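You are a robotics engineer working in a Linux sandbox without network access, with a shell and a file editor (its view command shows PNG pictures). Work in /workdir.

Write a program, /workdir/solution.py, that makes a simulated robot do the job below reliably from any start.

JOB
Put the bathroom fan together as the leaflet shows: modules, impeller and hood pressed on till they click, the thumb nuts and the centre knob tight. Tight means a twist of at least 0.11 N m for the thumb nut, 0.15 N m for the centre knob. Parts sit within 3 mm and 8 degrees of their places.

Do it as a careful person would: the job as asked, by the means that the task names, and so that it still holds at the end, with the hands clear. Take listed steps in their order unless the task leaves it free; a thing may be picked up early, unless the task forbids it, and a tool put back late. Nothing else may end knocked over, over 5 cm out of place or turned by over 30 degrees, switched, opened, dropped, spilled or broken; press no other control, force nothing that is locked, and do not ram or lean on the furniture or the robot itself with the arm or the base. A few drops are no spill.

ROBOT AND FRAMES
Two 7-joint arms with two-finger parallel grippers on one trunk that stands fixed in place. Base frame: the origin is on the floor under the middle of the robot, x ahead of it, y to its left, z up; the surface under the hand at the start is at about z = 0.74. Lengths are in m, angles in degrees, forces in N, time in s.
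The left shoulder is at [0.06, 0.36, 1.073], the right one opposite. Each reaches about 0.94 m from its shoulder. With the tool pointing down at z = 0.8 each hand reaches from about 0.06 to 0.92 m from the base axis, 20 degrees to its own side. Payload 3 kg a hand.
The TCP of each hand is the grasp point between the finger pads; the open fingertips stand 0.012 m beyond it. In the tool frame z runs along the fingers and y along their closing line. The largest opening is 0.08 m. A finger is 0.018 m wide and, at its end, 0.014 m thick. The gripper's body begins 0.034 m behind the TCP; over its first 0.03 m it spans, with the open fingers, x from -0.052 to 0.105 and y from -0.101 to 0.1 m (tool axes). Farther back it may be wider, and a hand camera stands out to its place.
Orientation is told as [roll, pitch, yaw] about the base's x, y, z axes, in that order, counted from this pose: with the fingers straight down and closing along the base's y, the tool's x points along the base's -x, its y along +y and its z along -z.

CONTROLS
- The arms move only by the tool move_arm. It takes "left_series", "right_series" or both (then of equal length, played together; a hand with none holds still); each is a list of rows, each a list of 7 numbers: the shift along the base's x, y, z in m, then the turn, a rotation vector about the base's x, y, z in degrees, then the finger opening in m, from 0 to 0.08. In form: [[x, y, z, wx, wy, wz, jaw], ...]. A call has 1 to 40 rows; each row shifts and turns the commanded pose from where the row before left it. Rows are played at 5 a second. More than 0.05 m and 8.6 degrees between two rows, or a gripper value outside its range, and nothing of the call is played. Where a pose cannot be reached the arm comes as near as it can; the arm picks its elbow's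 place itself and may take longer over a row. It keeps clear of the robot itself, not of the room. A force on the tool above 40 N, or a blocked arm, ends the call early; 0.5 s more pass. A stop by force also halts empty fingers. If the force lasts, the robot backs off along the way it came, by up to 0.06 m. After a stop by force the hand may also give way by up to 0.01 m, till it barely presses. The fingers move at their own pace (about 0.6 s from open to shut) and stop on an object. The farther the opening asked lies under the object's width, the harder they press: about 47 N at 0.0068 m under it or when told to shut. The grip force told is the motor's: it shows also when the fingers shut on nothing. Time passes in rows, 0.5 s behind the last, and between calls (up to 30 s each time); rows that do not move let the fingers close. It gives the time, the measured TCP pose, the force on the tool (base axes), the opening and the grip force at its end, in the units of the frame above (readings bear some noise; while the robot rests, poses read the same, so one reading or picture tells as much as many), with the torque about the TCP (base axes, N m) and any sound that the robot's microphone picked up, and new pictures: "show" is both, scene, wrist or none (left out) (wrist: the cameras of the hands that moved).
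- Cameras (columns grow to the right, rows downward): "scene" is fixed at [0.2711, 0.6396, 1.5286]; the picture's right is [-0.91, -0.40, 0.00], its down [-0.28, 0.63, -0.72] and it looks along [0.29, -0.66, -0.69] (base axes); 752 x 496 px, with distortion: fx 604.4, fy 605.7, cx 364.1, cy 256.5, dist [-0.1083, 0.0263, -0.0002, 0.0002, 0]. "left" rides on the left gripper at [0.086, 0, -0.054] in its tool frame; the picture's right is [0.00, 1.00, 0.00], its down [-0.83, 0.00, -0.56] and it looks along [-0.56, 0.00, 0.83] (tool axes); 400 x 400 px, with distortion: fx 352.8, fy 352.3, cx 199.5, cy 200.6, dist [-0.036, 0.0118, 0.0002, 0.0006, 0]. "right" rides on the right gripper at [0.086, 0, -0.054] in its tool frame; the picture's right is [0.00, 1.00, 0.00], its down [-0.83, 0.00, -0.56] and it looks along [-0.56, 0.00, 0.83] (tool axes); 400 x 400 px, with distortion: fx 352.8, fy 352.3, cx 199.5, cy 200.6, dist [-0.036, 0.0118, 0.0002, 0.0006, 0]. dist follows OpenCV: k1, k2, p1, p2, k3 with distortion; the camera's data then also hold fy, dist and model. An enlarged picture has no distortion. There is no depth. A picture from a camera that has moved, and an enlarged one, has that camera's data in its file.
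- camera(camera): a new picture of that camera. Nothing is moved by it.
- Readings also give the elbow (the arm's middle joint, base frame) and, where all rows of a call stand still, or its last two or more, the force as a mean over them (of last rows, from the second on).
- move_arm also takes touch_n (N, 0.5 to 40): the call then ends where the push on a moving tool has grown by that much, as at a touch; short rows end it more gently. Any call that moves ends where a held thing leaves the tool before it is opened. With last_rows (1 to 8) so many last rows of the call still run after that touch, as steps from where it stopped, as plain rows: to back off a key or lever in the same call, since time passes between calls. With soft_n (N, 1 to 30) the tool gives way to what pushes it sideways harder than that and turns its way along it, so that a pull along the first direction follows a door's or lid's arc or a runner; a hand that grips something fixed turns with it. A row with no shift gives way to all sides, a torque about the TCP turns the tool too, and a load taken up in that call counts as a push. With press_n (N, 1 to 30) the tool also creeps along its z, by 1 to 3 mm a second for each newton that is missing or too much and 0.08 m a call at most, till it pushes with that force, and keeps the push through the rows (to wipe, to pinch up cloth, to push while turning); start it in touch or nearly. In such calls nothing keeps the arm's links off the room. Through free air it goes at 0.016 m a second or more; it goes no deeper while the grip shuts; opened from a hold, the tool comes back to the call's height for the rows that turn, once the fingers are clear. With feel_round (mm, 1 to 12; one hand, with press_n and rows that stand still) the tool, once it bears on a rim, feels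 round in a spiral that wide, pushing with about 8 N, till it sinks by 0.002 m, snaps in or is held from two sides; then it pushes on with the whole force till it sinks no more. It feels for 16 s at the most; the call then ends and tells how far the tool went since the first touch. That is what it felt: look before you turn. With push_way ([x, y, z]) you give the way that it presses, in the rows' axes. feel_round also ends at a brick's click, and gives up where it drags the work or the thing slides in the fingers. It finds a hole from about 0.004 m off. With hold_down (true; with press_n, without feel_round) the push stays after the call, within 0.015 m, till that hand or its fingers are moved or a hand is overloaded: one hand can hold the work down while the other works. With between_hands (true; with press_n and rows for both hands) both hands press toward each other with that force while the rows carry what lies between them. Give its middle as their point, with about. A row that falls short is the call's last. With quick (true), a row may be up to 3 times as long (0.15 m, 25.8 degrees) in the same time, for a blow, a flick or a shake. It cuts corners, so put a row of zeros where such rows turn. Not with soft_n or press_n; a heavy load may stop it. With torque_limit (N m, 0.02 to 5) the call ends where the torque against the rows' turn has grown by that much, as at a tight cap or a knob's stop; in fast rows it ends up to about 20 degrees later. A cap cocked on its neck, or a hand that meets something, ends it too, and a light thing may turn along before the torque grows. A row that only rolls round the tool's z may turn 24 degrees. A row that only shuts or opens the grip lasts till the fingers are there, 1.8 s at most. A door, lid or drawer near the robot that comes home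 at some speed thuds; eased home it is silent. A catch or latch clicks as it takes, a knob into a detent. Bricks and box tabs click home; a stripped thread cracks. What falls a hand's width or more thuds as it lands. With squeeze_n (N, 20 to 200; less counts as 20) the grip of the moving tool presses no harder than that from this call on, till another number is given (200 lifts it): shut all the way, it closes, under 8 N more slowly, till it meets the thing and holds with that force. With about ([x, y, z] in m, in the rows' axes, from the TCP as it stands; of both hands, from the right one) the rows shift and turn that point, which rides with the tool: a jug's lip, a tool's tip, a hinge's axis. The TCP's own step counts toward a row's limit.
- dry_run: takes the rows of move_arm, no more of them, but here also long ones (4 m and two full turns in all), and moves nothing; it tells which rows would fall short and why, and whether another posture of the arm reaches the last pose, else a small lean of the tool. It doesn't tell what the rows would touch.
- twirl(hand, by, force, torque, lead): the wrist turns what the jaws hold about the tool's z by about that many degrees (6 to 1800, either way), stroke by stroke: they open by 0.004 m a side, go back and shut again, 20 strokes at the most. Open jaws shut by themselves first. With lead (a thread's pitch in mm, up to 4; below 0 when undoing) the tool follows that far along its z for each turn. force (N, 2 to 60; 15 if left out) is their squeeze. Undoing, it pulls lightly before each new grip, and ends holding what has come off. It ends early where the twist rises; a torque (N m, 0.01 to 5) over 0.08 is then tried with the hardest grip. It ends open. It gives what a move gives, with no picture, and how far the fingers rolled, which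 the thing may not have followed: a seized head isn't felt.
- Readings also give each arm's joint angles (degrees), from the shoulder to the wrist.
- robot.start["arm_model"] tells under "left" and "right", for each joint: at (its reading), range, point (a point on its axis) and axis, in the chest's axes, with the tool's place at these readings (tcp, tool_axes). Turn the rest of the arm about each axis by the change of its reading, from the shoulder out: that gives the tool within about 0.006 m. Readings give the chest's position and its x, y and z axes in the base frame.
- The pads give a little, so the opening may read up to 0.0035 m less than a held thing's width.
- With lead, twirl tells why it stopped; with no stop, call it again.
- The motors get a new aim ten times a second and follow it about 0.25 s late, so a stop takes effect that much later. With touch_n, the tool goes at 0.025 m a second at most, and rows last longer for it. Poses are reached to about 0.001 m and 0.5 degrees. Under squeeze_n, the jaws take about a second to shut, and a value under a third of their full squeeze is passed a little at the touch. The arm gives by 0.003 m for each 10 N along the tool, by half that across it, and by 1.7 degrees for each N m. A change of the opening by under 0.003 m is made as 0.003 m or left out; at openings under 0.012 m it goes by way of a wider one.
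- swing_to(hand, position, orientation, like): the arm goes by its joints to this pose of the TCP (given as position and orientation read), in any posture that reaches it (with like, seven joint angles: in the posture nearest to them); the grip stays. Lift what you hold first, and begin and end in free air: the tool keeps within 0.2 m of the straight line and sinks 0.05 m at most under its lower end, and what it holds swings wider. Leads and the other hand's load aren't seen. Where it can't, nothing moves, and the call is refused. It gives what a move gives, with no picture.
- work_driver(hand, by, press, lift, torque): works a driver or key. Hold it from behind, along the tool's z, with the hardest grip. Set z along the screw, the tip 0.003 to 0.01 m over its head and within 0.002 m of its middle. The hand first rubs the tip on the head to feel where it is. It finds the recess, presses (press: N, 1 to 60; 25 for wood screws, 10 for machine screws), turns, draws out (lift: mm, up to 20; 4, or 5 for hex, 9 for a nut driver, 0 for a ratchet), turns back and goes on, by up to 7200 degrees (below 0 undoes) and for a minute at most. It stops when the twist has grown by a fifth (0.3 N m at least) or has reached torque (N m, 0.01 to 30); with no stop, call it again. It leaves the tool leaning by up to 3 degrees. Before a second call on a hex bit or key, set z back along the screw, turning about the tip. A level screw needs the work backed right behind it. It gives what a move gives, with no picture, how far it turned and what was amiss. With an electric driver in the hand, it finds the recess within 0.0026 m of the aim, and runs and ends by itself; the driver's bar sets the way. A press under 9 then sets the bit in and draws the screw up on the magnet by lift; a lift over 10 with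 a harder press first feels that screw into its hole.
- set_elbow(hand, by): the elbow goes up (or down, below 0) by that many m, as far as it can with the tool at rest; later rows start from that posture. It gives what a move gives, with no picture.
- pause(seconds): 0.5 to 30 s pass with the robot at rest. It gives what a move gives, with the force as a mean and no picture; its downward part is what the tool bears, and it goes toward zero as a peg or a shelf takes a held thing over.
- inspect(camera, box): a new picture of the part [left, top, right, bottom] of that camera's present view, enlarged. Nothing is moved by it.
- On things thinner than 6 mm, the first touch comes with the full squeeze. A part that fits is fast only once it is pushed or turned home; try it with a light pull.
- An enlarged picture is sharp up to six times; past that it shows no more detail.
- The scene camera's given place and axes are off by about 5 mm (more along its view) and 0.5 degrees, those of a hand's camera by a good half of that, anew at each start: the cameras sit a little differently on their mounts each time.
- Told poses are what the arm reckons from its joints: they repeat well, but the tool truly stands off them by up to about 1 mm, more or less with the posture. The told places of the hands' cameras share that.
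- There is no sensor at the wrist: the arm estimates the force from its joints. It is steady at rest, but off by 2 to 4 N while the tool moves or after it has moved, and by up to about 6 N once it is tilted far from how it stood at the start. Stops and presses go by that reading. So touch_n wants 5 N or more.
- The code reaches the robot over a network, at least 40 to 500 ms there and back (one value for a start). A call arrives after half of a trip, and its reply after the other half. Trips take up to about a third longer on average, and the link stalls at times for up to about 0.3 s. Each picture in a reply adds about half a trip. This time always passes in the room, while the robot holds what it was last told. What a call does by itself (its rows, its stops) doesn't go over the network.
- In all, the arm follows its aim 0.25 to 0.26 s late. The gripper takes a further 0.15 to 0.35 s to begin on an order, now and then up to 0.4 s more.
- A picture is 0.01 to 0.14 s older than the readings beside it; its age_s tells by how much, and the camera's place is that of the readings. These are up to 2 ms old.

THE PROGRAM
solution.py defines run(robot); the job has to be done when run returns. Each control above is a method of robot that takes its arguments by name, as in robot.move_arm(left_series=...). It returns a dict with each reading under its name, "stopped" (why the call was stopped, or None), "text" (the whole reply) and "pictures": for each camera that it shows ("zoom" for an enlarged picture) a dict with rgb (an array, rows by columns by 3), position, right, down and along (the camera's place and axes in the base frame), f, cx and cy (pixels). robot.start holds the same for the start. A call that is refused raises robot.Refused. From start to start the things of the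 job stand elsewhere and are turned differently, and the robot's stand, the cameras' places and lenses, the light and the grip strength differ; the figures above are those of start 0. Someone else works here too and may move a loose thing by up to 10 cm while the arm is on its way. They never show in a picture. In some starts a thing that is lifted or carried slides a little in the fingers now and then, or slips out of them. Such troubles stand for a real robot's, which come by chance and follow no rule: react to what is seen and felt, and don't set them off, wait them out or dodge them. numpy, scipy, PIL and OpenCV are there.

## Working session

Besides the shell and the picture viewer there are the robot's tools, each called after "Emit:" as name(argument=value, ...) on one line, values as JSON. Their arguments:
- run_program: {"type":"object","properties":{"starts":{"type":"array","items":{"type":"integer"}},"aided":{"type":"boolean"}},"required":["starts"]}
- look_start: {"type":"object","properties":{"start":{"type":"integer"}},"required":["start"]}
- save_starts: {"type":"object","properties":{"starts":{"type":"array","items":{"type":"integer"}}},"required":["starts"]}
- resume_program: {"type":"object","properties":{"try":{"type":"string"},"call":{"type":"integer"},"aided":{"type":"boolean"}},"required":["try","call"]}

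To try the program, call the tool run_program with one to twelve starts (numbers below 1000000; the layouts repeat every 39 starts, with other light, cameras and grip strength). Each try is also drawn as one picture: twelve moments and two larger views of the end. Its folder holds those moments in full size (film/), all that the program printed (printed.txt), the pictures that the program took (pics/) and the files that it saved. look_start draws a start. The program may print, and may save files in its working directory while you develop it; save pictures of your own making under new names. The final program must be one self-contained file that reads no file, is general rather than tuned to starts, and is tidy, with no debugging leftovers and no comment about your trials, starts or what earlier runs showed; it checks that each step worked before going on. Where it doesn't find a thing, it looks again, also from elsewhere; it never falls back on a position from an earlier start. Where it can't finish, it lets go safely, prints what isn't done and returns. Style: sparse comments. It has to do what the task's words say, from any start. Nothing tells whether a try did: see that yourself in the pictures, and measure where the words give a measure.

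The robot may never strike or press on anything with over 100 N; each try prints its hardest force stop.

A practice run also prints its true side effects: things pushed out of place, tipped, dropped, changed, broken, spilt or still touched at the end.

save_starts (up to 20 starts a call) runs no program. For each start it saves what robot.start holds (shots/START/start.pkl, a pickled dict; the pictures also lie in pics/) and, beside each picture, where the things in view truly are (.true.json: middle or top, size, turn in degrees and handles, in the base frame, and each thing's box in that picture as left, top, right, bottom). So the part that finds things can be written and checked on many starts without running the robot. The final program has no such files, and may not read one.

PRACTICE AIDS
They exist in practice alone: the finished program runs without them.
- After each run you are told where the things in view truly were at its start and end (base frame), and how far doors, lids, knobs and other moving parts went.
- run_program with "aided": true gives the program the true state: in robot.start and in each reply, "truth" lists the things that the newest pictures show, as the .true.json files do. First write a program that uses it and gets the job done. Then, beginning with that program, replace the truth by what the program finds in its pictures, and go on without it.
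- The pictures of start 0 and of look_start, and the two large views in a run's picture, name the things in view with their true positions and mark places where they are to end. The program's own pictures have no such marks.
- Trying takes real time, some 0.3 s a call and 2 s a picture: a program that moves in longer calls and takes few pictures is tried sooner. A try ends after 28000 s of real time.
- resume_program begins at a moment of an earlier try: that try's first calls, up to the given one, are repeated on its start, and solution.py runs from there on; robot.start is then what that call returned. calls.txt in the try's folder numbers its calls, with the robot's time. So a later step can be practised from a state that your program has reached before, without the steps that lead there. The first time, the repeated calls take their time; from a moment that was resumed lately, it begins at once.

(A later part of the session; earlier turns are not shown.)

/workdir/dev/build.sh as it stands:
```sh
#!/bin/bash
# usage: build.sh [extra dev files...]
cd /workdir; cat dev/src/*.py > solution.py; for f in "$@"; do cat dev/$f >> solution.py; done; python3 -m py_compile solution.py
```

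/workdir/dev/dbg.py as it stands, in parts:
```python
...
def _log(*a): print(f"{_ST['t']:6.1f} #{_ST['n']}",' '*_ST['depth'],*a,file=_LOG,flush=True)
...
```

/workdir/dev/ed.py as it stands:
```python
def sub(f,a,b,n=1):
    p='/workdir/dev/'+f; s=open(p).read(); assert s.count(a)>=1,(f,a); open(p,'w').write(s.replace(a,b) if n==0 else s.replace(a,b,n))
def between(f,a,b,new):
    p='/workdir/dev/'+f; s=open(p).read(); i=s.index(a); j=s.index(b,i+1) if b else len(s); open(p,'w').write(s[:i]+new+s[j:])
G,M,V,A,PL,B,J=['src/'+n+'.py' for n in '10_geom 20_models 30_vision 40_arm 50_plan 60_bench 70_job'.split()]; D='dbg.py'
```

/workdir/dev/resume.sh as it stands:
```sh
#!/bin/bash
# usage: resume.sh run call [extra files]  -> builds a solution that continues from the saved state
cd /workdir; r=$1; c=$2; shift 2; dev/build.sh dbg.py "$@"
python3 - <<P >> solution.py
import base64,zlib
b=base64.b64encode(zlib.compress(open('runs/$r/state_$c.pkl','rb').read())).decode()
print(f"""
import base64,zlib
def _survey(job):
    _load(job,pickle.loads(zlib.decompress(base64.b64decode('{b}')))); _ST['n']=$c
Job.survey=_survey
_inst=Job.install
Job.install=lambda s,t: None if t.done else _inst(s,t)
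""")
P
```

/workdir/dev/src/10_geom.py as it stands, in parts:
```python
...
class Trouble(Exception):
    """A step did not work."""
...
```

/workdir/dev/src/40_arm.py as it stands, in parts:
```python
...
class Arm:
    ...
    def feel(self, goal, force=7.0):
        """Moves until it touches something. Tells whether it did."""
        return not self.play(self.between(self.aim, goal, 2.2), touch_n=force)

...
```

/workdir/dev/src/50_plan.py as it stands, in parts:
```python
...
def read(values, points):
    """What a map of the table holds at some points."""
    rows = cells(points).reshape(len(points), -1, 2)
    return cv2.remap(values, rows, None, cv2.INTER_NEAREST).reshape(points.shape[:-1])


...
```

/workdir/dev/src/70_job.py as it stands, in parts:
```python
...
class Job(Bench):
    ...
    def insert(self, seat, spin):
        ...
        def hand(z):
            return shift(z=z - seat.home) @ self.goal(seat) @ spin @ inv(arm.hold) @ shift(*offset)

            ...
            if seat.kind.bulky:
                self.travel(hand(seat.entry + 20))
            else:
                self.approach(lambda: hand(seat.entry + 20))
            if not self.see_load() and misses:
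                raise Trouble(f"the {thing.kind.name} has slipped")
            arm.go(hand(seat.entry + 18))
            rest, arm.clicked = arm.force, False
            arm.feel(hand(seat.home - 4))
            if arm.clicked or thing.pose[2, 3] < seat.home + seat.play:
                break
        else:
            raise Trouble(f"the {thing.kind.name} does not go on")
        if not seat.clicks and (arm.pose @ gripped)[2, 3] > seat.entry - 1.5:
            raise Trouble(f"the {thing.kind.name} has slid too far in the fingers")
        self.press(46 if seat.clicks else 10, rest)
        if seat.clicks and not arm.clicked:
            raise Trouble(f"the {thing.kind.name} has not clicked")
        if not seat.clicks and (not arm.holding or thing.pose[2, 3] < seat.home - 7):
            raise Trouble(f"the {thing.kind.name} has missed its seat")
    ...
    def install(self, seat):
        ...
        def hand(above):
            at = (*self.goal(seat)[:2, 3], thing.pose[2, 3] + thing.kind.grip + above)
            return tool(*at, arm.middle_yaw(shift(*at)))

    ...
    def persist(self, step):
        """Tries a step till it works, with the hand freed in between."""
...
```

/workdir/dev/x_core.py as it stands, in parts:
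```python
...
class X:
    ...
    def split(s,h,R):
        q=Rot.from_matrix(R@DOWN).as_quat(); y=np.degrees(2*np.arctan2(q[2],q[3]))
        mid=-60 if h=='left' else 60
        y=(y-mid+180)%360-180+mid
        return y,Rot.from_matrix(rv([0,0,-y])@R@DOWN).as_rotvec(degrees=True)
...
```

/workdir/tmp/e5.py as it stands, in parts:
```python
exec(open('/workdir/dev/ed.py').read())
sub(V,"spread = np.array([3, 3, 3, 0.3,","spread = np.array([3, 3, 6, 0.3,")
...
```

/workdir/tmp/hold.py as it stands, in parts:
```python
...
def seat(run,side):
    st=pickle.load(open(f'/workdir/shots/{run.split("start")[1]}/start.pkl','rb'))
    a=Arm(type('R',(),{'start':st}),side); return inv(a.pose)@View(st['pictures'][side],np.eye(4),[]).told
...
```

```bash
cd /workdir; show(){ awk -v a=$2 -v b=$3 '{n=substr($2,2)+0; if(n>=a&&n<=b) print}' runs/060_start$1/log.txt; }; echo 1046; show 1046 100 400 | grep -vE "tumble 1|see_load rubber|identify|rummage" | cut -c1-150 | head -90; echo 1051; grep -B6 -A3 "limit at 57" runs/060_start1051/log.txt | cut -c1-170; echo 1073;  grep -B5 -A3 "limit at 40" runs/060_start1073/log.txt | cut -c1-170
```

```text
1046
 154.5 #101    see rubber bush 0.95/56 [527.2 -71.5   0. ] y0 l0 err[1.2 0.5 0. ] tilt0
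 159.7 #103   take_hold True hold [ 0.4 -0.1 14. ] gap 12.5 J[ 33  44  10 105 -14  32 -38]
 159.7 #103   insert l[649.2  35.4  24. ] y-76 t0
 162.0 #104      > ['stopped in row 8 (left hand): the held thing left the tool; the commanded pose is now the measured one']
 162.0 #104    !! insert the left hand was stopped: stopped in row 8 (left hand): the held thing left the tool; the commanded pose is now the measured
 162.0 #104   !! install the left hand was stopped: stopped in row 8 (left hand): the held thing left the tool; the commanded pose is now the measured
 162.0 #104  recover RECOVER
 164.5 #107    see back plate 1.00/247 [675.6 -12.2   0. ] y-91 l0 err[0.6 0.8 0.5] tilt0
 164.5 #107   locate True J[ 23  34  11 102  -8  44 -42]
 164.5 #107   seek rubber bush
 192.9 #131      tumble 3 rubber bush [571.7 -40.1   4.4] 0.99/168 [576.3 -38.8   7.4] y-107 l90 err[0.5 0.7 0.4] tilt90 2s
 192.9 #131     examine [576.3 -38.8   7.4] y-107 l90
 192.9 #131  install ======== rubber bush
 192.9 #131   ferry rubber bush [576.3 -38.8   7.4] y-107 l90
 192.9 #131    take_hold rubber bush l[563.7 -34.9  16.4] y-17 t26 cost 120
 198.9 #133     see rubber bush 0.95/56 [576.3 -38.4   7.4] y-108 l90 err[0.5 1.2 0.4] tilt90
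 204.3 #135    take_hold True hold [-7.9 -0.  14.3] gap 12.2 J[ 55  44 -18 118 -14  -5  40]
 204.3 #135    put_down l[575.9 186.3  17.4] y-32 t49
 209.2 #137     see_load True ERR bush prior[-0.1 -0.6 -0.9] raw[ 0.4  0.7 -5.3] used[-0.3  0.5 -0. ] hold [-8.3  0.6 13.8] gap 12.0
 212.4 #138     feel True off[0.2 0.1] z 16.6 part 1.3 F[ 2.4 -0.1  1.4] gap 12.0
 215.8 #141    seek rubber bush
 245.9 #165       tumble 3 rubber bush [571.5 189.4   4.7] 1.00/172 [571.2 189.7   0.3] y-132 l3 err[1.1 0.9 0.3] tilt0 2s
 245.9 #165      examine [571.1 189.9   0. ] y-147 l0
 245.9 #165   take_hold rubber bush l[571.1 189.9  13.5] y-70 t0 cost 0
 253.2 #167    see rubber bush 0.95/60 [571.2 189.6   0. ] y-147 l0 err[1.2 0.6 0. ] tilt0
 258.4 #169   take_hold True hold [ 0.4  0.  13.9] gap 12.5 J[ 14  33   4 127  -6  21 -47]
 258.4 #169   insert l[649.3  35.6  23.9] y-75 t0
 261.3 #171     see back plate 0.98/200 [675.4 -12.6   0. ] y-91 l0 err[0.4 0.4 0.5] tilt0
 261.3 #171    locate True J[ 23  42   7  98  -7  41 -41]
 261.3 #172    see_load True ERR bush prior[-0.4 -0.8 -0.3] raw[-0.4 -0.8 -6.3] used[ 0.1 -0.3  0. ] hold [-0.1  0.5 13.6] gap 12.5
 267.8 #174       > ['stopped in row 20 (left hand): the held thing left the tool; the commanded pose is now the measured one']
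 267.8 #174    feel True off[ 0.9 -0.6] z 32.0 part 18.4 F[-1.5 -0.5  3.1] gap 4.2
 270.0 #176     see back plate 0.05/204 [680.  -9.  -0.] y-95 l0 err[  5.    2.  -36.5] tilt2
 273.6 #178     see back plate 0.04/334 [681.6  -3.7   0. ] y-93 l0 err[  10.6  -61.7 -236.5] tilt2
 273.6 #179     !! locate cannot find the fan
 273.6 #179    !! insert cannot find the fan
 273.6 #179   !! install cannot find the fan
 273.6 #179  recover RECOVER
 277.7 #180     > ['heard: thud']
 278.9 #182    see back plate 0.12/323 [670.  -19.1   0. ] y-89 l0 err[ -0.  -78.1  -5.5] tilt4
 281.5 #184    see back plate 0.10/334 [664.8 -23.4  -0. ] y-85 l0 err[ -5.2 -82.4  -5.5] tilt4
 281.5 #185   locate False J[ 17  19   8 103  -3  59 -50]
 281.5 #185   seek rubber bush
 314.6 #211      tumble 3 rubber bush [622.3 139.2  11.6] 0.36/154 [627.  144.1  10.4] y4 l65 err[-15.9  32.6 -10.5] tilt4 2s
 314.6 #211     examine None
 331.1 #217      tumble 3 rubber bush [607.9 138.8  11.6] 0.35/156 [616.4 144.1  11.2] y3 l67 err[-26.3  32.5  -9.9] tilt4 3s
 331.1 #217     examine None
 346.8 #223      tumble 3 rubber bush [644.4 106.4  22.3] 0.94/166 [643.8 107.2  18.8] y123 l5 err[1.2 0.2 0.8] tilt4 3s
 346.8 #223     examine [643.8 107.2  18.8] y85 l5
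 346.8 #223  install ======== rubber bush
 346.8 #223   ferry rubber bush [643.8 107.2  18.8] y85 l5
 346.8 #223    take_hold rubber bush l[644.  107.2  35. ] y20 t26 cost 70
 352.8 #225     see rubber bush 0.91/56 [643.  107.1  18.8] y85 l5 err[0.4 0.1 0.8] tilt4
 358.0 #227    take_hold True hold [-6.4  0.1 14.7] gap 14.8 J[21 50 -2 85 19 66 28]
 358.0 #227    put_down l[559.9 210.7  16. ] y-50 t22
 361.8 #229     see_load True ERR bush prior[-1.5  1.4  1.3] raw[ 0.1  1.8 -2.1] used[-2.4  1.9  1.6] hold [-6.4  0.4 14.7] gap 14.8
 364.8 #230     feel True off[-0.1 -0. ] z 17.3 part 1.3 F[ 1.4 -1.5  0.2] gap 14.8
 368.3 #234    see rubber bush 1.00/56 [560.2 210.6   0. ] y15 l0 err[0.2 0.6 0. ] tilt0
 368.3 #234   take_hold rubber bush l[560.2 210.6  13.5] y-70 t0 cost 0
 371.6 #236    see rubber bush 1.00/56 [560.3 210.5   0. ] y15 l0 err[0.3 0.5 0. ] tilt0
 377.0 #238   take_hold True hold [ 0.2  0.  13.5] gap 13.0 J[ 10  32   5 130  -9  19 -47]
 377.0 #238   insert l[641.9 103.5  23.5] y-69 t0
 379.8 #240     see back plate 0.32/201 [668.2  48.3   0. ] y-87 l0 err[ -0.8 -10.7  -5.5] tilt4
 383.4 #242     see back plate 0.62/344 [671.2  55.5   0. ] y-88 l0 err[ 2.2 -3.5 -5.5] tilt4
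 383.4 #243    locate False J[ 12  10   8 116  -2  55 -39]
 389.5 #245     see back plate 0.29/198 [670.7  49.8   0. ] y-88 l0 err[ 1.7 -9.2 -5.5] tilt4
 393.2 #247     see back plate 0.62/344 [671.3  55.5   0. ] y-88 l0 err[ 2.3 -3.5 -5.5] tilt4
 393.2 #248    locate False J[ 12  10   8 115  -2  55 -39]
 399.4 #250    see_load True ERR bush prior[-4.  -0.3  0. ] raw[-5.   0.  -5.9] used[-4.3  0.5  0.5] hold [-0.5  0.5 13.1] gap 13.0
 403.2 #252    feel True off[0.1 0.3] z 57.7 part 44.6 F[-0.1 -2.5  1.4] gap 13.0
 405.0 #254     see back plate 0.30/196 [671.6  49.7   0. ] y-88 l0 err[ 1.6 -9.3 -5.5] tilt4
 408.5 #256     see back plate 0.62/345 [671.9  55.2   0. ] y-88 l0 err[ 1.9 -3.8 -5.5] tilt4
 408.5 #257    locate False J[ 11  10   9 116  -2  55 -39]
 414.5 #259     see back plate 0.30/197 [671.5  49.5   0. ] y-88 l0 err[ 1.5 -9.5 -5.5] tilt4
 418.3 #261     see back plate 0.61/345 [671.9  55.6   0. ] y-88 l0 err[ 1.9 -3.4 -5.5] tilt4
 418.3 #262    locate False J[ 11  10  10 115  -2  55 -38]
 424.2 #264    see_load True ERR bush prior[-3.1 -0.4  0.1] raw[-5.4  0.  -7.1] used[-4.1  0.2  0.1] hold [-0.8  0.7 12.9] gap 13.0
 427.9 #266    feel True off[ 0.5 -0.5] z 57.8 part 44.9 F[-0.3 -0.2  0. ] gap 13.0
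 429.6 #268     see back plate 0.27/192 [672.9  51.4   0. ] y-86 l0 err[ 1.9 -6.6 -5.5] tilt4
 433.2 #270     see back plate 0.62/345 [673.4  54.9   0. ] y-88 l0 err[ 2.4 -3.1 -5.5] tilt4
 433.2 #271    locate False J[ 10  10  11 115  -2  55 -39]
 439.2 #273     see back plate 0.30/201 [672.6  52.    0. ] y-86 l0 err[ 1.6 -6.  -5.5] tilt4
 442.7 #275     see back plate 0.61/345 [672.9  55.    0. ] y-88 l0 err[ 1.9 -3.  -5.5] tilt4
 442.7 #276    locate False J[  9  10  11 115  -3  55 -39]
 448.6 #278    see_load True ERR bush prior[-2.6  0.1 -0.2] raw[-4.4  0.2 -7.1] used[-3.4  0.1 -0.2] hold [-1.   0.7 12.8] gap 13.0
 452.3 #280    feel True off[ 0.6 -0.2] z 57.7 part 44.9 F[ 1.  -0.2  1.5] gap 13.0
 454.1 #282     see back plate 0.31/199 [672.6  52.1   0. ] y-86 l0 err[ 1.6 -5.9 -5.5] tilt4
 457.7 #284     see back plate 0.63/345 [673.3  55.4   0. ] y-88 l0 err[ 2.3 -2.6 -5.5] tilt4
 457.7 #285    locate False J[  8  10  12 115  -3  55 -38]
 463.7 #287     see back plate 0.24/202 [672.3  51.5  -0. ] y-85 l0 err[ 1.3 -6.5 -5.5] tilt4
1051
 239.2 #164    see motor 0.93/210 [776.  219.9   0. ] y42 l0 err[-0.4  0.6 -0.2] tilt0
 244.6 #166   take_hold True hold [ 0.1 -0.  27.8] gap 41.2 J[ 10  56   2  78  -2  46 -38]
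 244.6 #166   insert l[672.2  52.7  36.8] y-49 t0
 247.9 #168    see_load motor 0.67/110 [672.6  53.3  47.2] y43 l0 err[-0.6  1.  -0.1] tilt0
 247.9 #168    see_load True ERR motor prior[ 0.4 -0.1 -0.8] raw[ 0.8 -0.8 -7. ] used[ 0.3 -0.1 -0.5] hold [ 0.1  0.5 27.8] gap 41.2
 254.2 #170    feel False off[0.2 0.4] z 35.8 part 8.0 F[-1.   0.6  4.9] gap 41.2
 258.3 #174       > ['stopped in row 1 (left hand): the force on the tool passed its limit at 57 N (the readings are from after the stop); the commanded']
 258.3 #174    press z 35.1 part 7.3 F[ 0.  -0.3  2.3] gap 41.0 False
 261.9 #178     see back plate 0.98/246 [673.7  50.3   0. ] y-80 l0 err[-0.3  1.3  0.5] tilt0
 261.9 #178    locate True J[ 24  41   3  95  -2  44 -20]
1073
1040.0 #374     see humidity module 0.98/112 [460.5 -11.2  11. ] y115 l90 err[-0.3  0.6 -0. ] tilt90
1044.2 #376    take_hold True hold [31.5  0.   5.7] gap 35.6 J[ 35  35   5 122  -6  23  19]
1044.2 #376    put_down r[430.9 -16.5  16.7] y86 t0
1047.2 #378     see_load humidity module 0.94/108 [428.1 -48.   27. ] y176 l90 err[-0.6  0.9  0.1] tilt90
1047.2 #378     see_load True ERR module prior[-0.7 -0.5  0. ] raw[0.1 0.6 0.1] used[ 0.4  0.4 -0. ] hold [31.8  0.5  5.8] gap 35.4
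1049.8 #379        > ['stopped in row 9 (right hand): the force on the tool passed its limit at 40 N (the readings are from after the stop); the commande']
1049.8 #379     feel True off[-0.4  0.2] z 16.9 part 11.2 F[1.4 0.5 1.2] gap 35.6
1052.9 #383    see humidity module 0.99/112 [428.1 -47.3  11. ] y176 l90 err[-0.6  0.6 -0. ] tilt90
1052.9 #383   ferry humidity module [428.1 -47.3  11. ] y176 l90
```

```bash
cd /workdir; python3 - <<'E'
exec(open('/workdir/dev/ed.py').read())
sub(J,'''            arm.feel(hand(seat.home - 4))
''','''            arm.feel(hand(seat.home - 4))
            if not arm.holding:
                raise Trouble(f"the {thing.kind.name} has slipped out")
''')
E
sed -n 165,176p runs/060_start1051/calls.txt; grep -h "press z" runs/060_*/log.txt | wc -l; for k in motor; do grep -h -A12 "insert [lr]" runs/06*/log.txt runs/057*/log.txt | grep -A2 "ERR motor" | grep -E "feel|press" | cut -c1-110; done | head -50
```

```text
165 242.7 s move_arm
166 244.6 s move_arm
167 247.9 s move_arm
168 248.1 s inspect
169 249.8 s move_arm
170 254.2 s move_arm
171 255.1 s move_arm
172 256.0 s move_arm
173 256.9 s move_arm
174 258.3 s move_arm
175 259.2 s move_arm
176 260.8 s move_arm
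236
 251.9 #144    feel False off[0.1 0.4] z 36.2 part 8.4 F[-0.7  1.4  4.8] gap 41.0
 253.0 #145    press z 36.2 part 8.4 F[-0.7  0.7  8.4] gap 41.0 False
 829.8 #508    feel False off[ 0.7 -0. ] z 37.2 part 8.1 F[-0.9 -1.2  3. ] gap 41.3
 830.7 #509    press z 37.2 part 8.1 F[0.7 0.5 8.5] gap 41.3 False
 298.0 #196    feel False off[0.1 0. ] z 36.1 part 7.8 F[1.6 2.6 1.7] gap 41.0
 299.7 #198    press z 35.9 part 7.6 F[ 1.7 -1.9  8.1] gap 41.0 False
 207.6 #141    feel False off[0.7 0.3] z 36.3 part 7.9 F[0.9 0.9 7. ] gap 41.3
 208.4 #142    press z 36.3 part 7.9 F[ 0.5 -2.8  8.9] gap 41.3 False
 330.5 #171    feel True off[-0.   0.4] z 36.1 part 8.5 F[ 0.6  0.7 -2.1] gap 40.7
 332.8 #173    press z 35.9 part 8.3 F[0.6 2.6 8.4] gap 40.7 False
 254.2 #170    feel False off[0.2 0.4] z 35.8 part 8.0 F[-1.   0.6  4.9] gap 41.2
 246.2 #176    feel False off[0.3 0.1] z 37.1 part 7.8 F[-0.4  0.5  3.3] gap 41.3
 247.8 #178    press z 37.1 part 7.8 F[-1.8  1.9 10.7] gap 41.3 False
 289.7 #157    feel False off[0.4 0.6] z 37.9 part 7.9 F[-1.6 -2.1  3. ] gap 40.8
 290.7 #158    press z 37.9 part 8.0 F[-1.2 -0.6  9.6] gap 40.8 False
 269.7 #144    feel True off[-0.5  0.5] z 35.6 part 8.0 F[ 0.  -0.8 -2.5] gap 41.2
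 272.9 #147    press z 35.4 part 7.8 F[ 1.2 -2.7 10.6] gap 41.2 False
 275.7 #174    feel False off[0.7 0.4] z 37.7 part 7.9 F[-1.1  0.4  2.3] gap 41.2
 278.4 #177    press z 37.7 part 7.9 F[ 0.3  0.6 10.2] gap 41.2 False
 202.6 #147    feel False off[ 0.4 -0.2] z 35.7 part 7.6 F[-1.8  0.   2.7] gap 41.1
 204.1 #149    press z 35.7 part 7.6 F[-1.6 -1.3  8.2] gap 41.1 False
 240.1 #137    feel True off[ 0.4 -0.1] z 38.8 part 8.6 F[-1.1 -1.6  0.4] gap 41.6
 243.1 #140    press z 37.5 part 7.3 F[0.5 1.1 8.8] gap 41.6 False
 259.1 #165    feel True off[ 0.2 -0.4] z 38.0 part 8.0 F[ 0.2  1.7 -0.8] gap 40.9
 261.8 #168    press z 37.9 part 7.9 F[ 1.2 -0.3  8.8] gap 40.9 False
 863.2 #444    feel False off[-0.5 -0.3] z 35.7 part 7.7 F[0.  2.  3.2] gap 41.2
 865.2 #446    press z 35.7 part 7.7 F[-2.2  1.7 10.9] gap 41.2 False
 286.0 #179    feel False off[-0.1 -0.4] z 36.7 part 8.0 F[-3.3  1.8  4.8] gap 41.1
 273.4 #169    feel True off[0.3 0.1] z 36.3 part 8.3 F[-0.7 -0.6 -1.8] gap 41.2
 275.2 #171    press z 36.3 part 8.3 F[0.  0.9 8.9] gap 41.2 False
 194.8 #146    feel True off[ 1.  -0.5] z 36.3 part 8.1 F[-1.1 -2.3 -1.2] gap 41.2
 198.0 #150    press z 35.9 part 7.7 F[-1.2  1.2 11.1] gap 41.2 False
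 286.2 #199    feel True off[-0.2  0.3] z 36.4 part 8.3 F[-1.2  1.3 -1.2] gap 41.2
 288.6 #202    press z 36.3 part 8.2 F[0.5 1.2 9.1] gap 41.2 False
 251.3 #169    feel False off[ 1. -0.] z 35.7 part 7.5 F[ 0.7 -0.5  0.1] gap 41.1
 252.2 #170    press z 35.5 part 7.3 F[0.1 0.2 8.1] gap 41.1 False
 378.6 #210    feel False off[-0.1  0. ] z 38.4 part 8.1 F[-2.9  1.7  2.5] gap 40.8
 380.4 #212    press z 38.4 part 8.1 F[-1.7  0.8  9.4] gap 40.8 False
 302.8 #183    feel True off[0.4 0.1] z 37.0 part 8.1 F[ 0.8  0.5 -1.1] gap 41.1
 305.8 #186    press z 36.8 part 7.9 F[0.8 2.2 8.3] gap 41.1 False
 271.2 #204    feel True off[0.2 0.1] z 36.4 part 8.0 F[ 1.1  0.  -1.3] gap 41.1
 272.9 #206    press z 36.3 part 7.9 F[-0.6 -1.3  8.8] gap 41.1 False
 628.1 #349    feel True off[ 0.5 -0.3] z 36.8 part 8.3 F[ 0.8 -0.3  0.8] gap 41.3
 631.3 #352    press z 36.8 part 8.3 F[ 1.2 -1.  10. ] gap 41.3 False
```

```bash
cd /workdir; ls runs/060_start1051/state*; cat > dev/t30.py <<'E'

_pl0=Arm.play
def _play(s,poses,**o):
    r=_pl0(s,poses,**o); _log('   play',len(poses),'cmd',poses[-1][:3,3],'at',s.at,'F',s.force,_ST['r']['text'].split('\n')[0][:400] if s.stop else ''); return r
Arm.play=_play
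def _assemble(s):
    s.persist(s.survey)
    seat=next(t for t in s.seats if not t.done)
    s.persist(lambda: s.install(seat))
Job.assemble=_assemble
E
c=$(grep "======== motor" runs/060_start1051/log.txt | head -1 | awk '{print substr($2,2)}'); echo $c; dev/resume.sh 060_start1051 $c t30.py
```

```text
runs/060_start1051/state_125.pkl
runs/060_start1051/state_141.pkl
runs/060_start1051/state_159.pkl
runs/060_start1051/state_179.pkl
runs/060_start1051/state_241.pkl
runs/060_start1051/state_333.pkl
runs/060_start1051/state_426.pkl
runs/060_start1051/state_458.pkl
runs/060_start1051/state_499.pkl
runs/060_start1051/state_520.pkl
runs/060_start1051/state_536.pkl
runs/060_start1051/state_558.pkl
runs/060_start1051/state_579.pkl
runs/060_start1051/state_598.pkl
runs/060_start1051/state_616.pkl
runs/060_start1051/state_92.pkl
159
```

Emit:
resume_program(try="060_start1051", call=159, aided=true)

```text
start 1051: the program ran to its end; ended at 270 s after 24 calls; force stops 0; side effects: none; picture: runs/061_start1051/film.png
truly, at the start (base frame, m): fan back plate middle [0.683, 0.012, 0.758], turned -76.0 degrees; rubber bush middle [0.462, -0.151, 0.745], turned -60.0 degrees; rubber bush middle [0.491, 0.298, 0.745], turned 99.0 degrees; rubber bush middle [0.441, 0.091, 0.745], turned 80.0 degrees; fan motor middle [0.772, 0.206, 0.769], turned 162.0 degrees; capacitor middle [0.577, 0.164, 0.757], turned 167.0 degrees; filter mat middle [0.814, -0.427, 0.748], turned 123.0 degrees; front disc middle [0.48, -0.259, 0.748], turned -91.0 degrees; thumb nut middle [0.49, 0.11, 0.746], turned -166.0 degrees; thumb nut middle [0.657, 0.216, 0.746], turned -29.0 degrees; thumb nut middle [0.522, 0.233, 0.746], turned -114.0 degrees; impeller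 middle [0.77, 0.455, 0.753], turned 45.0 degrees; timer module middle [0.634, 0.399, 0.751], turned -24.0 degrees; humidity module middle [0.418, 0.239, 0.751], turned 76.0 degrees; fan hood middle [0.689, -0.22, 0.801], turned -92.0 degrees; centre knob middle [0.508, -0.409, 0.749], turned 154.0 degrees
truly, at the end (base frame, m): fan back plate middle [0.672, 0.051, 0.758], turned -76.0 degrees; rubber bush middle [0.656, -0.001, 0.755], turned -61.0 degrees; rubber bush middle [0.725, 0.064, 0.755], turned 119.0 degrees; rubber bush middle [0.634, 0.092, 0.755], turned 109.0 degrees; fan motor middle [0.667, 0.038, 0.777], turned 163.0 degrees; capacitor middle [0.577, 0.164, 0.757], turned 167.0 degrees; filter mat middle [0.814, -0.427, 0.748], turned 123.0 degrees; front disc middle [0.48, -0.259, 0.748], turned -91.0 degrees; thumb nut middle [0.49, 0.11, 0.746], turned -166.0 degrees; thumb nut middle [0.657, 0.216, 0.746], turned -29.0 degrees; thumb nut middle [0.522, 0.233, 0.746], turned -114.0 degrees; impeller middle [0.77, 0.455, 0.753], turned 45.0 degrees; timer module middle [0.634, 0.399, 0.751], turned -24.0 degrees; humidity module middle [0.418, 0.239, 0.751], turned 76.0 degrees; fan hood middle [0.689, -0.22, 0.801], turned -92.0 degrees
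not done: thumb nut, thumb nut, thumb nut, humidity module, timer module, capacitor, impeller, hood, filter mat, front disc, centre knob
```

```bash
cd /workdir; grep -E "play|feel|press" runs/061_start1051/log.txt | cut -c1-260; show(){ awk -v a=$2 -v b=$3 '{n=substr($2,2)+0; if(n>=a&&n<=b) print}' runs/060_start$1/log.txt; }; echo 1045; show 1045 355 470 | grep -E "take_hold|insert|ERR|feel|press" | cut -c1-150 | head -60
```

```text
 231.6 #160      play 24 cmd [ 640. -520.  250.] at [ 640.9 -519.9  249.5] F [ 1.5 -0.2 -0.4] 
 236.2 #161      play 19 cmd [656.9 110.5 170.3] at [657.  110.3 170. ] F [ 0.1  0.4 -0.3] 
 239.8 #163       play 11 cmd [776.4 218.5  83. ] at [777.1 218.2  83.6] F [1.1 1.1 1.4] 
 243.3 #165       play 3 cmd [776.1 219.9  28. ] at [776.3 219.6  28.2] F [ 1.8 -0.5  2.2] 
 245.2 #166       play 1 cmd [776.2 219.7  28.1] at [776.2 219.6  28. ] F [ 2.4 -0.4  2. ] 
 248.5 #167       play 13 cmd [672.5  52.6  75. ] at [673.1  52.6  74. ] F [ 0.   0.2 -1.2] 
 250.6 #169       play 1 cmd [672.1  52.2  73. ] at [672.2  52.2  73.2] F [ 1.8  1.  -1.5] 
 255.4 #170        play 19 cmd [672.1  52.2  33. ] at [672.4  52.6  36.2] F [ 1.5  0.2 -0.9] clock: 255.4
 255.4 #170    feel True off[0.3 0.4] z 36.2 part 8.2 F[ 1.5  0.2 -0.9] gap 41.2
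 256.3 #171        play 1 cmd [671.7  52.8  33.4] at [672.3  52.5  35.9] F [4.2 0.  4.7] 
 257.2 #172        play 1 cmd [671.8  52.8  32.2] at [671.9  52.4  35.9] F [ 4.  -0.8  5.3] 
 258.1 #173        play 1 cmd [671.8  52.7  31.3] at [671.9  52.4  35.8] F [-1.4  2.3 11.1] 
 258.1 #173    press z 35.8 part 7.8 F[-3.2  1.3 12.6] gap 41.2 False
 259.0 #174       play 1 cmd [671.9  52.4  35.8] at [671.6  51.7  35.7] F [3.7 0.4 2.2] 
 260.6 #175       play 1 cmd [671.9  52.4  35.8] at [671.6  51.8  35.7] F [ 3.1 -0.2  1.5] 
 261.7 #176       play 2 cmd [671.9  52.4  95.8] at [671.3  51.5  95.9] F [ 0.  -0.2  1.2] 
 263.7 #179     play 1 cmd [671.6  51.9  95.9] at [671.3  51.4  95.7] F [ 0.  -0.4  1.5] 
 264.8 #180     play 2 cmd [671.6  51.9 155.9] at [671.3  51.8 155. ] F [1.6 1.1 0.7] 
 269.9 #181     play 22 cmd [640. 520. 250.] at [640.2 520.8 250.1] F [1.7 0.8 1.1] 
1045
1231.8 #355     feel True off[-0.1 -0.3] z 31.2 part -0.3 F[ 0.4  2.  -1.6] gap 35.1
1235.2 #359   take_hold humidity module l[510.  200.8  33. ] y-15 t0 cost 2
1245.5 #363   take_hold True hold [ 0.3  0.1 33.4] gap 21.3 J[ 36  25 -14 139  20  17 -10]
1245.5 #363   insert l[592.9  75.1  38.4] y-89 t0
1249.3 #366    see_load True ERR module prior[-0.1 -1.1  0.4] raw[ 0.1 -1.  -3.9] used[-0.  -1.   0.5] hold [ 0.2  0.2 33.4] gap 21.3
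1254.5 #368    feel True off[ 0.8 -0.2] z 47.3 part 13.9 F[-0.2  0.8  0.5] gap 21.3
1256.4 #371    see_load True ERR module prior[ 0.1 -0.6  0.4] raw[ 0.1 -0.5 -4. ] used[ 0.1 -0.6  0.3] hold [ 0.2  0.2 33.3] gap 21.3
1261.3 #373    feel True off[-0.1  0.2] z 46.9 part 13.6 F[0.1 1.8 1.9] gap 21.3
1263.2 #376    see_load True ERR module prior[ 0.5  0.3 -0.1] raw[ 0.7  0.3 -4.5] used[ 0.5  0.2 -0.1] hold [ 0.2  0.1 33.3] gap 21.3
1268.4 #378    feel True off[0.6 0.4] z 47.4 part 14.1 F[-0.2  1.1  1.2] gap 21.3
1270.3 #381    see_load True ERR module prior[ 0.1  0.3 -0. ] raw[ 0.1  0.4 -7.4] used[ 0.1  0.4 -0. ] hold [ 0.2  0.2 33.3] gap 21.3
1275.4 #383    feel True off[ 0.2 -0.7] z 46.6 part 13.3 F[0.8 0.4 0.7] gap 21.3
1277.2 #386    see_load True ERR module prior[-0.5 -0.   0.4] raw[-0.3 -0.1 -3.9] used[-0.5 -0.1  0.4] hold [ 0.2  0.2 33.3] gap 21.3
1282.4 #388    feel True off[-0.  -0.3] z 46.8 part 13.5 F[ 0.4  1.  -1. ] gap 21.3
1284.3 #391    see_load True ERR module prior[0.  0.  0.7] raw[-0.1  0.  -3.7] used[-0.1  0.   0.6] hold [ 0.2  0.1 33.3] gap 21.3
1289.3 #393    feel True off[0.7 0.2] z 47.2 part 13.9 F[0.1 1.3 1.1] gap 21.3
1291.2 #396    see_load True ERR module prior[ 0.8 -0.1  0.3] raw[ 0.8 -0.  -7.1] used[ 0.8 -0.1  0.3] hold [ 0.2  0.  33.3] gap 21.3
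1296.2 #398    feel True off[-0.2  0.2] z 46.8 part 13.5 F[-0.4  0.3  0.1] gap 21.3
1298.0 #401    see_load True ERR module prior[ 0.6 -0.2  0.7] raw[ 0.6 -0.2 -6.7] used[ 0.6 -0.2  0.7] hold [ 0.2  0.1 33.3] gap 21.3
1303.2 #403    feel True off[ 0.6 -0.2] z 47.5 part 14.2 F[0.7 0.4 0.4] gap 21.3
1305.0 #406    see_load True ERR module prior[ 0.1 -0.7  0.1] raw[ 0.  -0.5 -7.2] used[ 0.1 -0.6  0.1] hold [ 0.2  0.1 33.3] gap 21.3
1310.1 #408    feel True off[ 0.3 -0.3] z 47.2 part 13.9 F[ 0.1  0.2 -0.2] gap 21.3
1312.0 #411    see_load True ERR module prior[-0.2 -0.2  0.2] raw[-0.2 -0.2 -7.2] used[-0.2 -0.1  0.1] hold [ 0.1  0.2 33.3] gap 21.3
1317.2 #413    feel True off[-0.1 -0.2] z 46.1 part 12.8 F[0.8 0.7 0.8] gap 21.3
1319.0 #416    see_load True ERR module prior[ 0.9 -0.4  0.2] raw[ 0.8 -0.3 -7. ] used[ 0.8 -0.3  0.3] hold [ 0.1  0.2 33.3] gap 21.3
1324.1 #418    feel True off[0.3 0.1] z 46.0 part 12.7 F[ 0.8  0.7 -1.2] gap 21.3
1325.9 #421    see_load True ERR module prior[0.6 0.3 0.1] raw[ 0.7  0.2 -7.4] used[0.6 0.2 0. ] hold [ 0.1  0.2 33.3] gap 21.3
1331.1 #423    feel True off[-0.1  0.2] z 47.0 part 13.7 F[-0.5  1.8  1.2] gap 21.3
1331.1 #423    !! insert the humidity module does not go on
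1335.0 #426    see_load True ERR module prior[ 1.3  0.4 -0.5] raw[ 0.7  0.9 -4.5] used[ 0.9  0.6 -0.3] hold [ 0.1  0.2 33.3] gap 21.3
1338.4 #427    feel True off[-0.1 -0.2] z 33.5 part 0.2 F[0.3 1.9 0.6] gap 21.3
1396.8 #449   take_hold humidity module l[549.7 210.8  33. ] y-60 t0 cost 1
1417.0 #453   take_hold True hold [-0.2  0.1 32.6] gap 21.3 J[ 20  28  -2 133   4  20 -46]
1417.0 #453   insert l[594.4  82.4  37.6] y-91 t0
1419.7 #456    see_load True ERR module prior[-0.2  0.4  0.8] raw[ 0.4  0.4 -3.7] used[-0.2  0.5  0.8] hold [-0.3  0.1 32.6] gap 21.3
1425.2 #458    feel True off[ 0.6 -0.6] z 44.2 part 11.6 F[-0.3  0.2  0.8] gap 21.3
1430.3 #463    press z 38.8 part 6.2 F[ 1.6 -1.5 15.7] gap 21.3 True
1434.2 #468    take_hold timer module l[673.1 314.5  19.5] y-8 t33 cost 136
```

```bash
cd /workdir; ls; cat dev/build.sh; wc -l dev/src/*; ls runs 2>/dev/null | tail -5
```

```text
__pycache__
data_e1
data_e2
dev
mont.py
pics
runs
shots
solution.py
start0
tmp
truth.pkl
#!/bin/bash
# usage: build.sh [extra dev files...]
cd /workdir; cat dev/src/*.py > solution.py; for f in "$@"; do cat dev/$f >> solution.py; done; python3 -m py_compile solution.py
  141 dev/src/10_geom.py
  237 dev/src/20_models.py
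  279 dev/src/30_vision.py
  180 dev/src/40_arm.py
  181 dev/src/50_plan.py
  376 dev/src/60_bench.py
  377 dev/src/70_job.py
 1771 total
060_start1058
060_start1060
060_start1073
060_start1082
061_start1051
```

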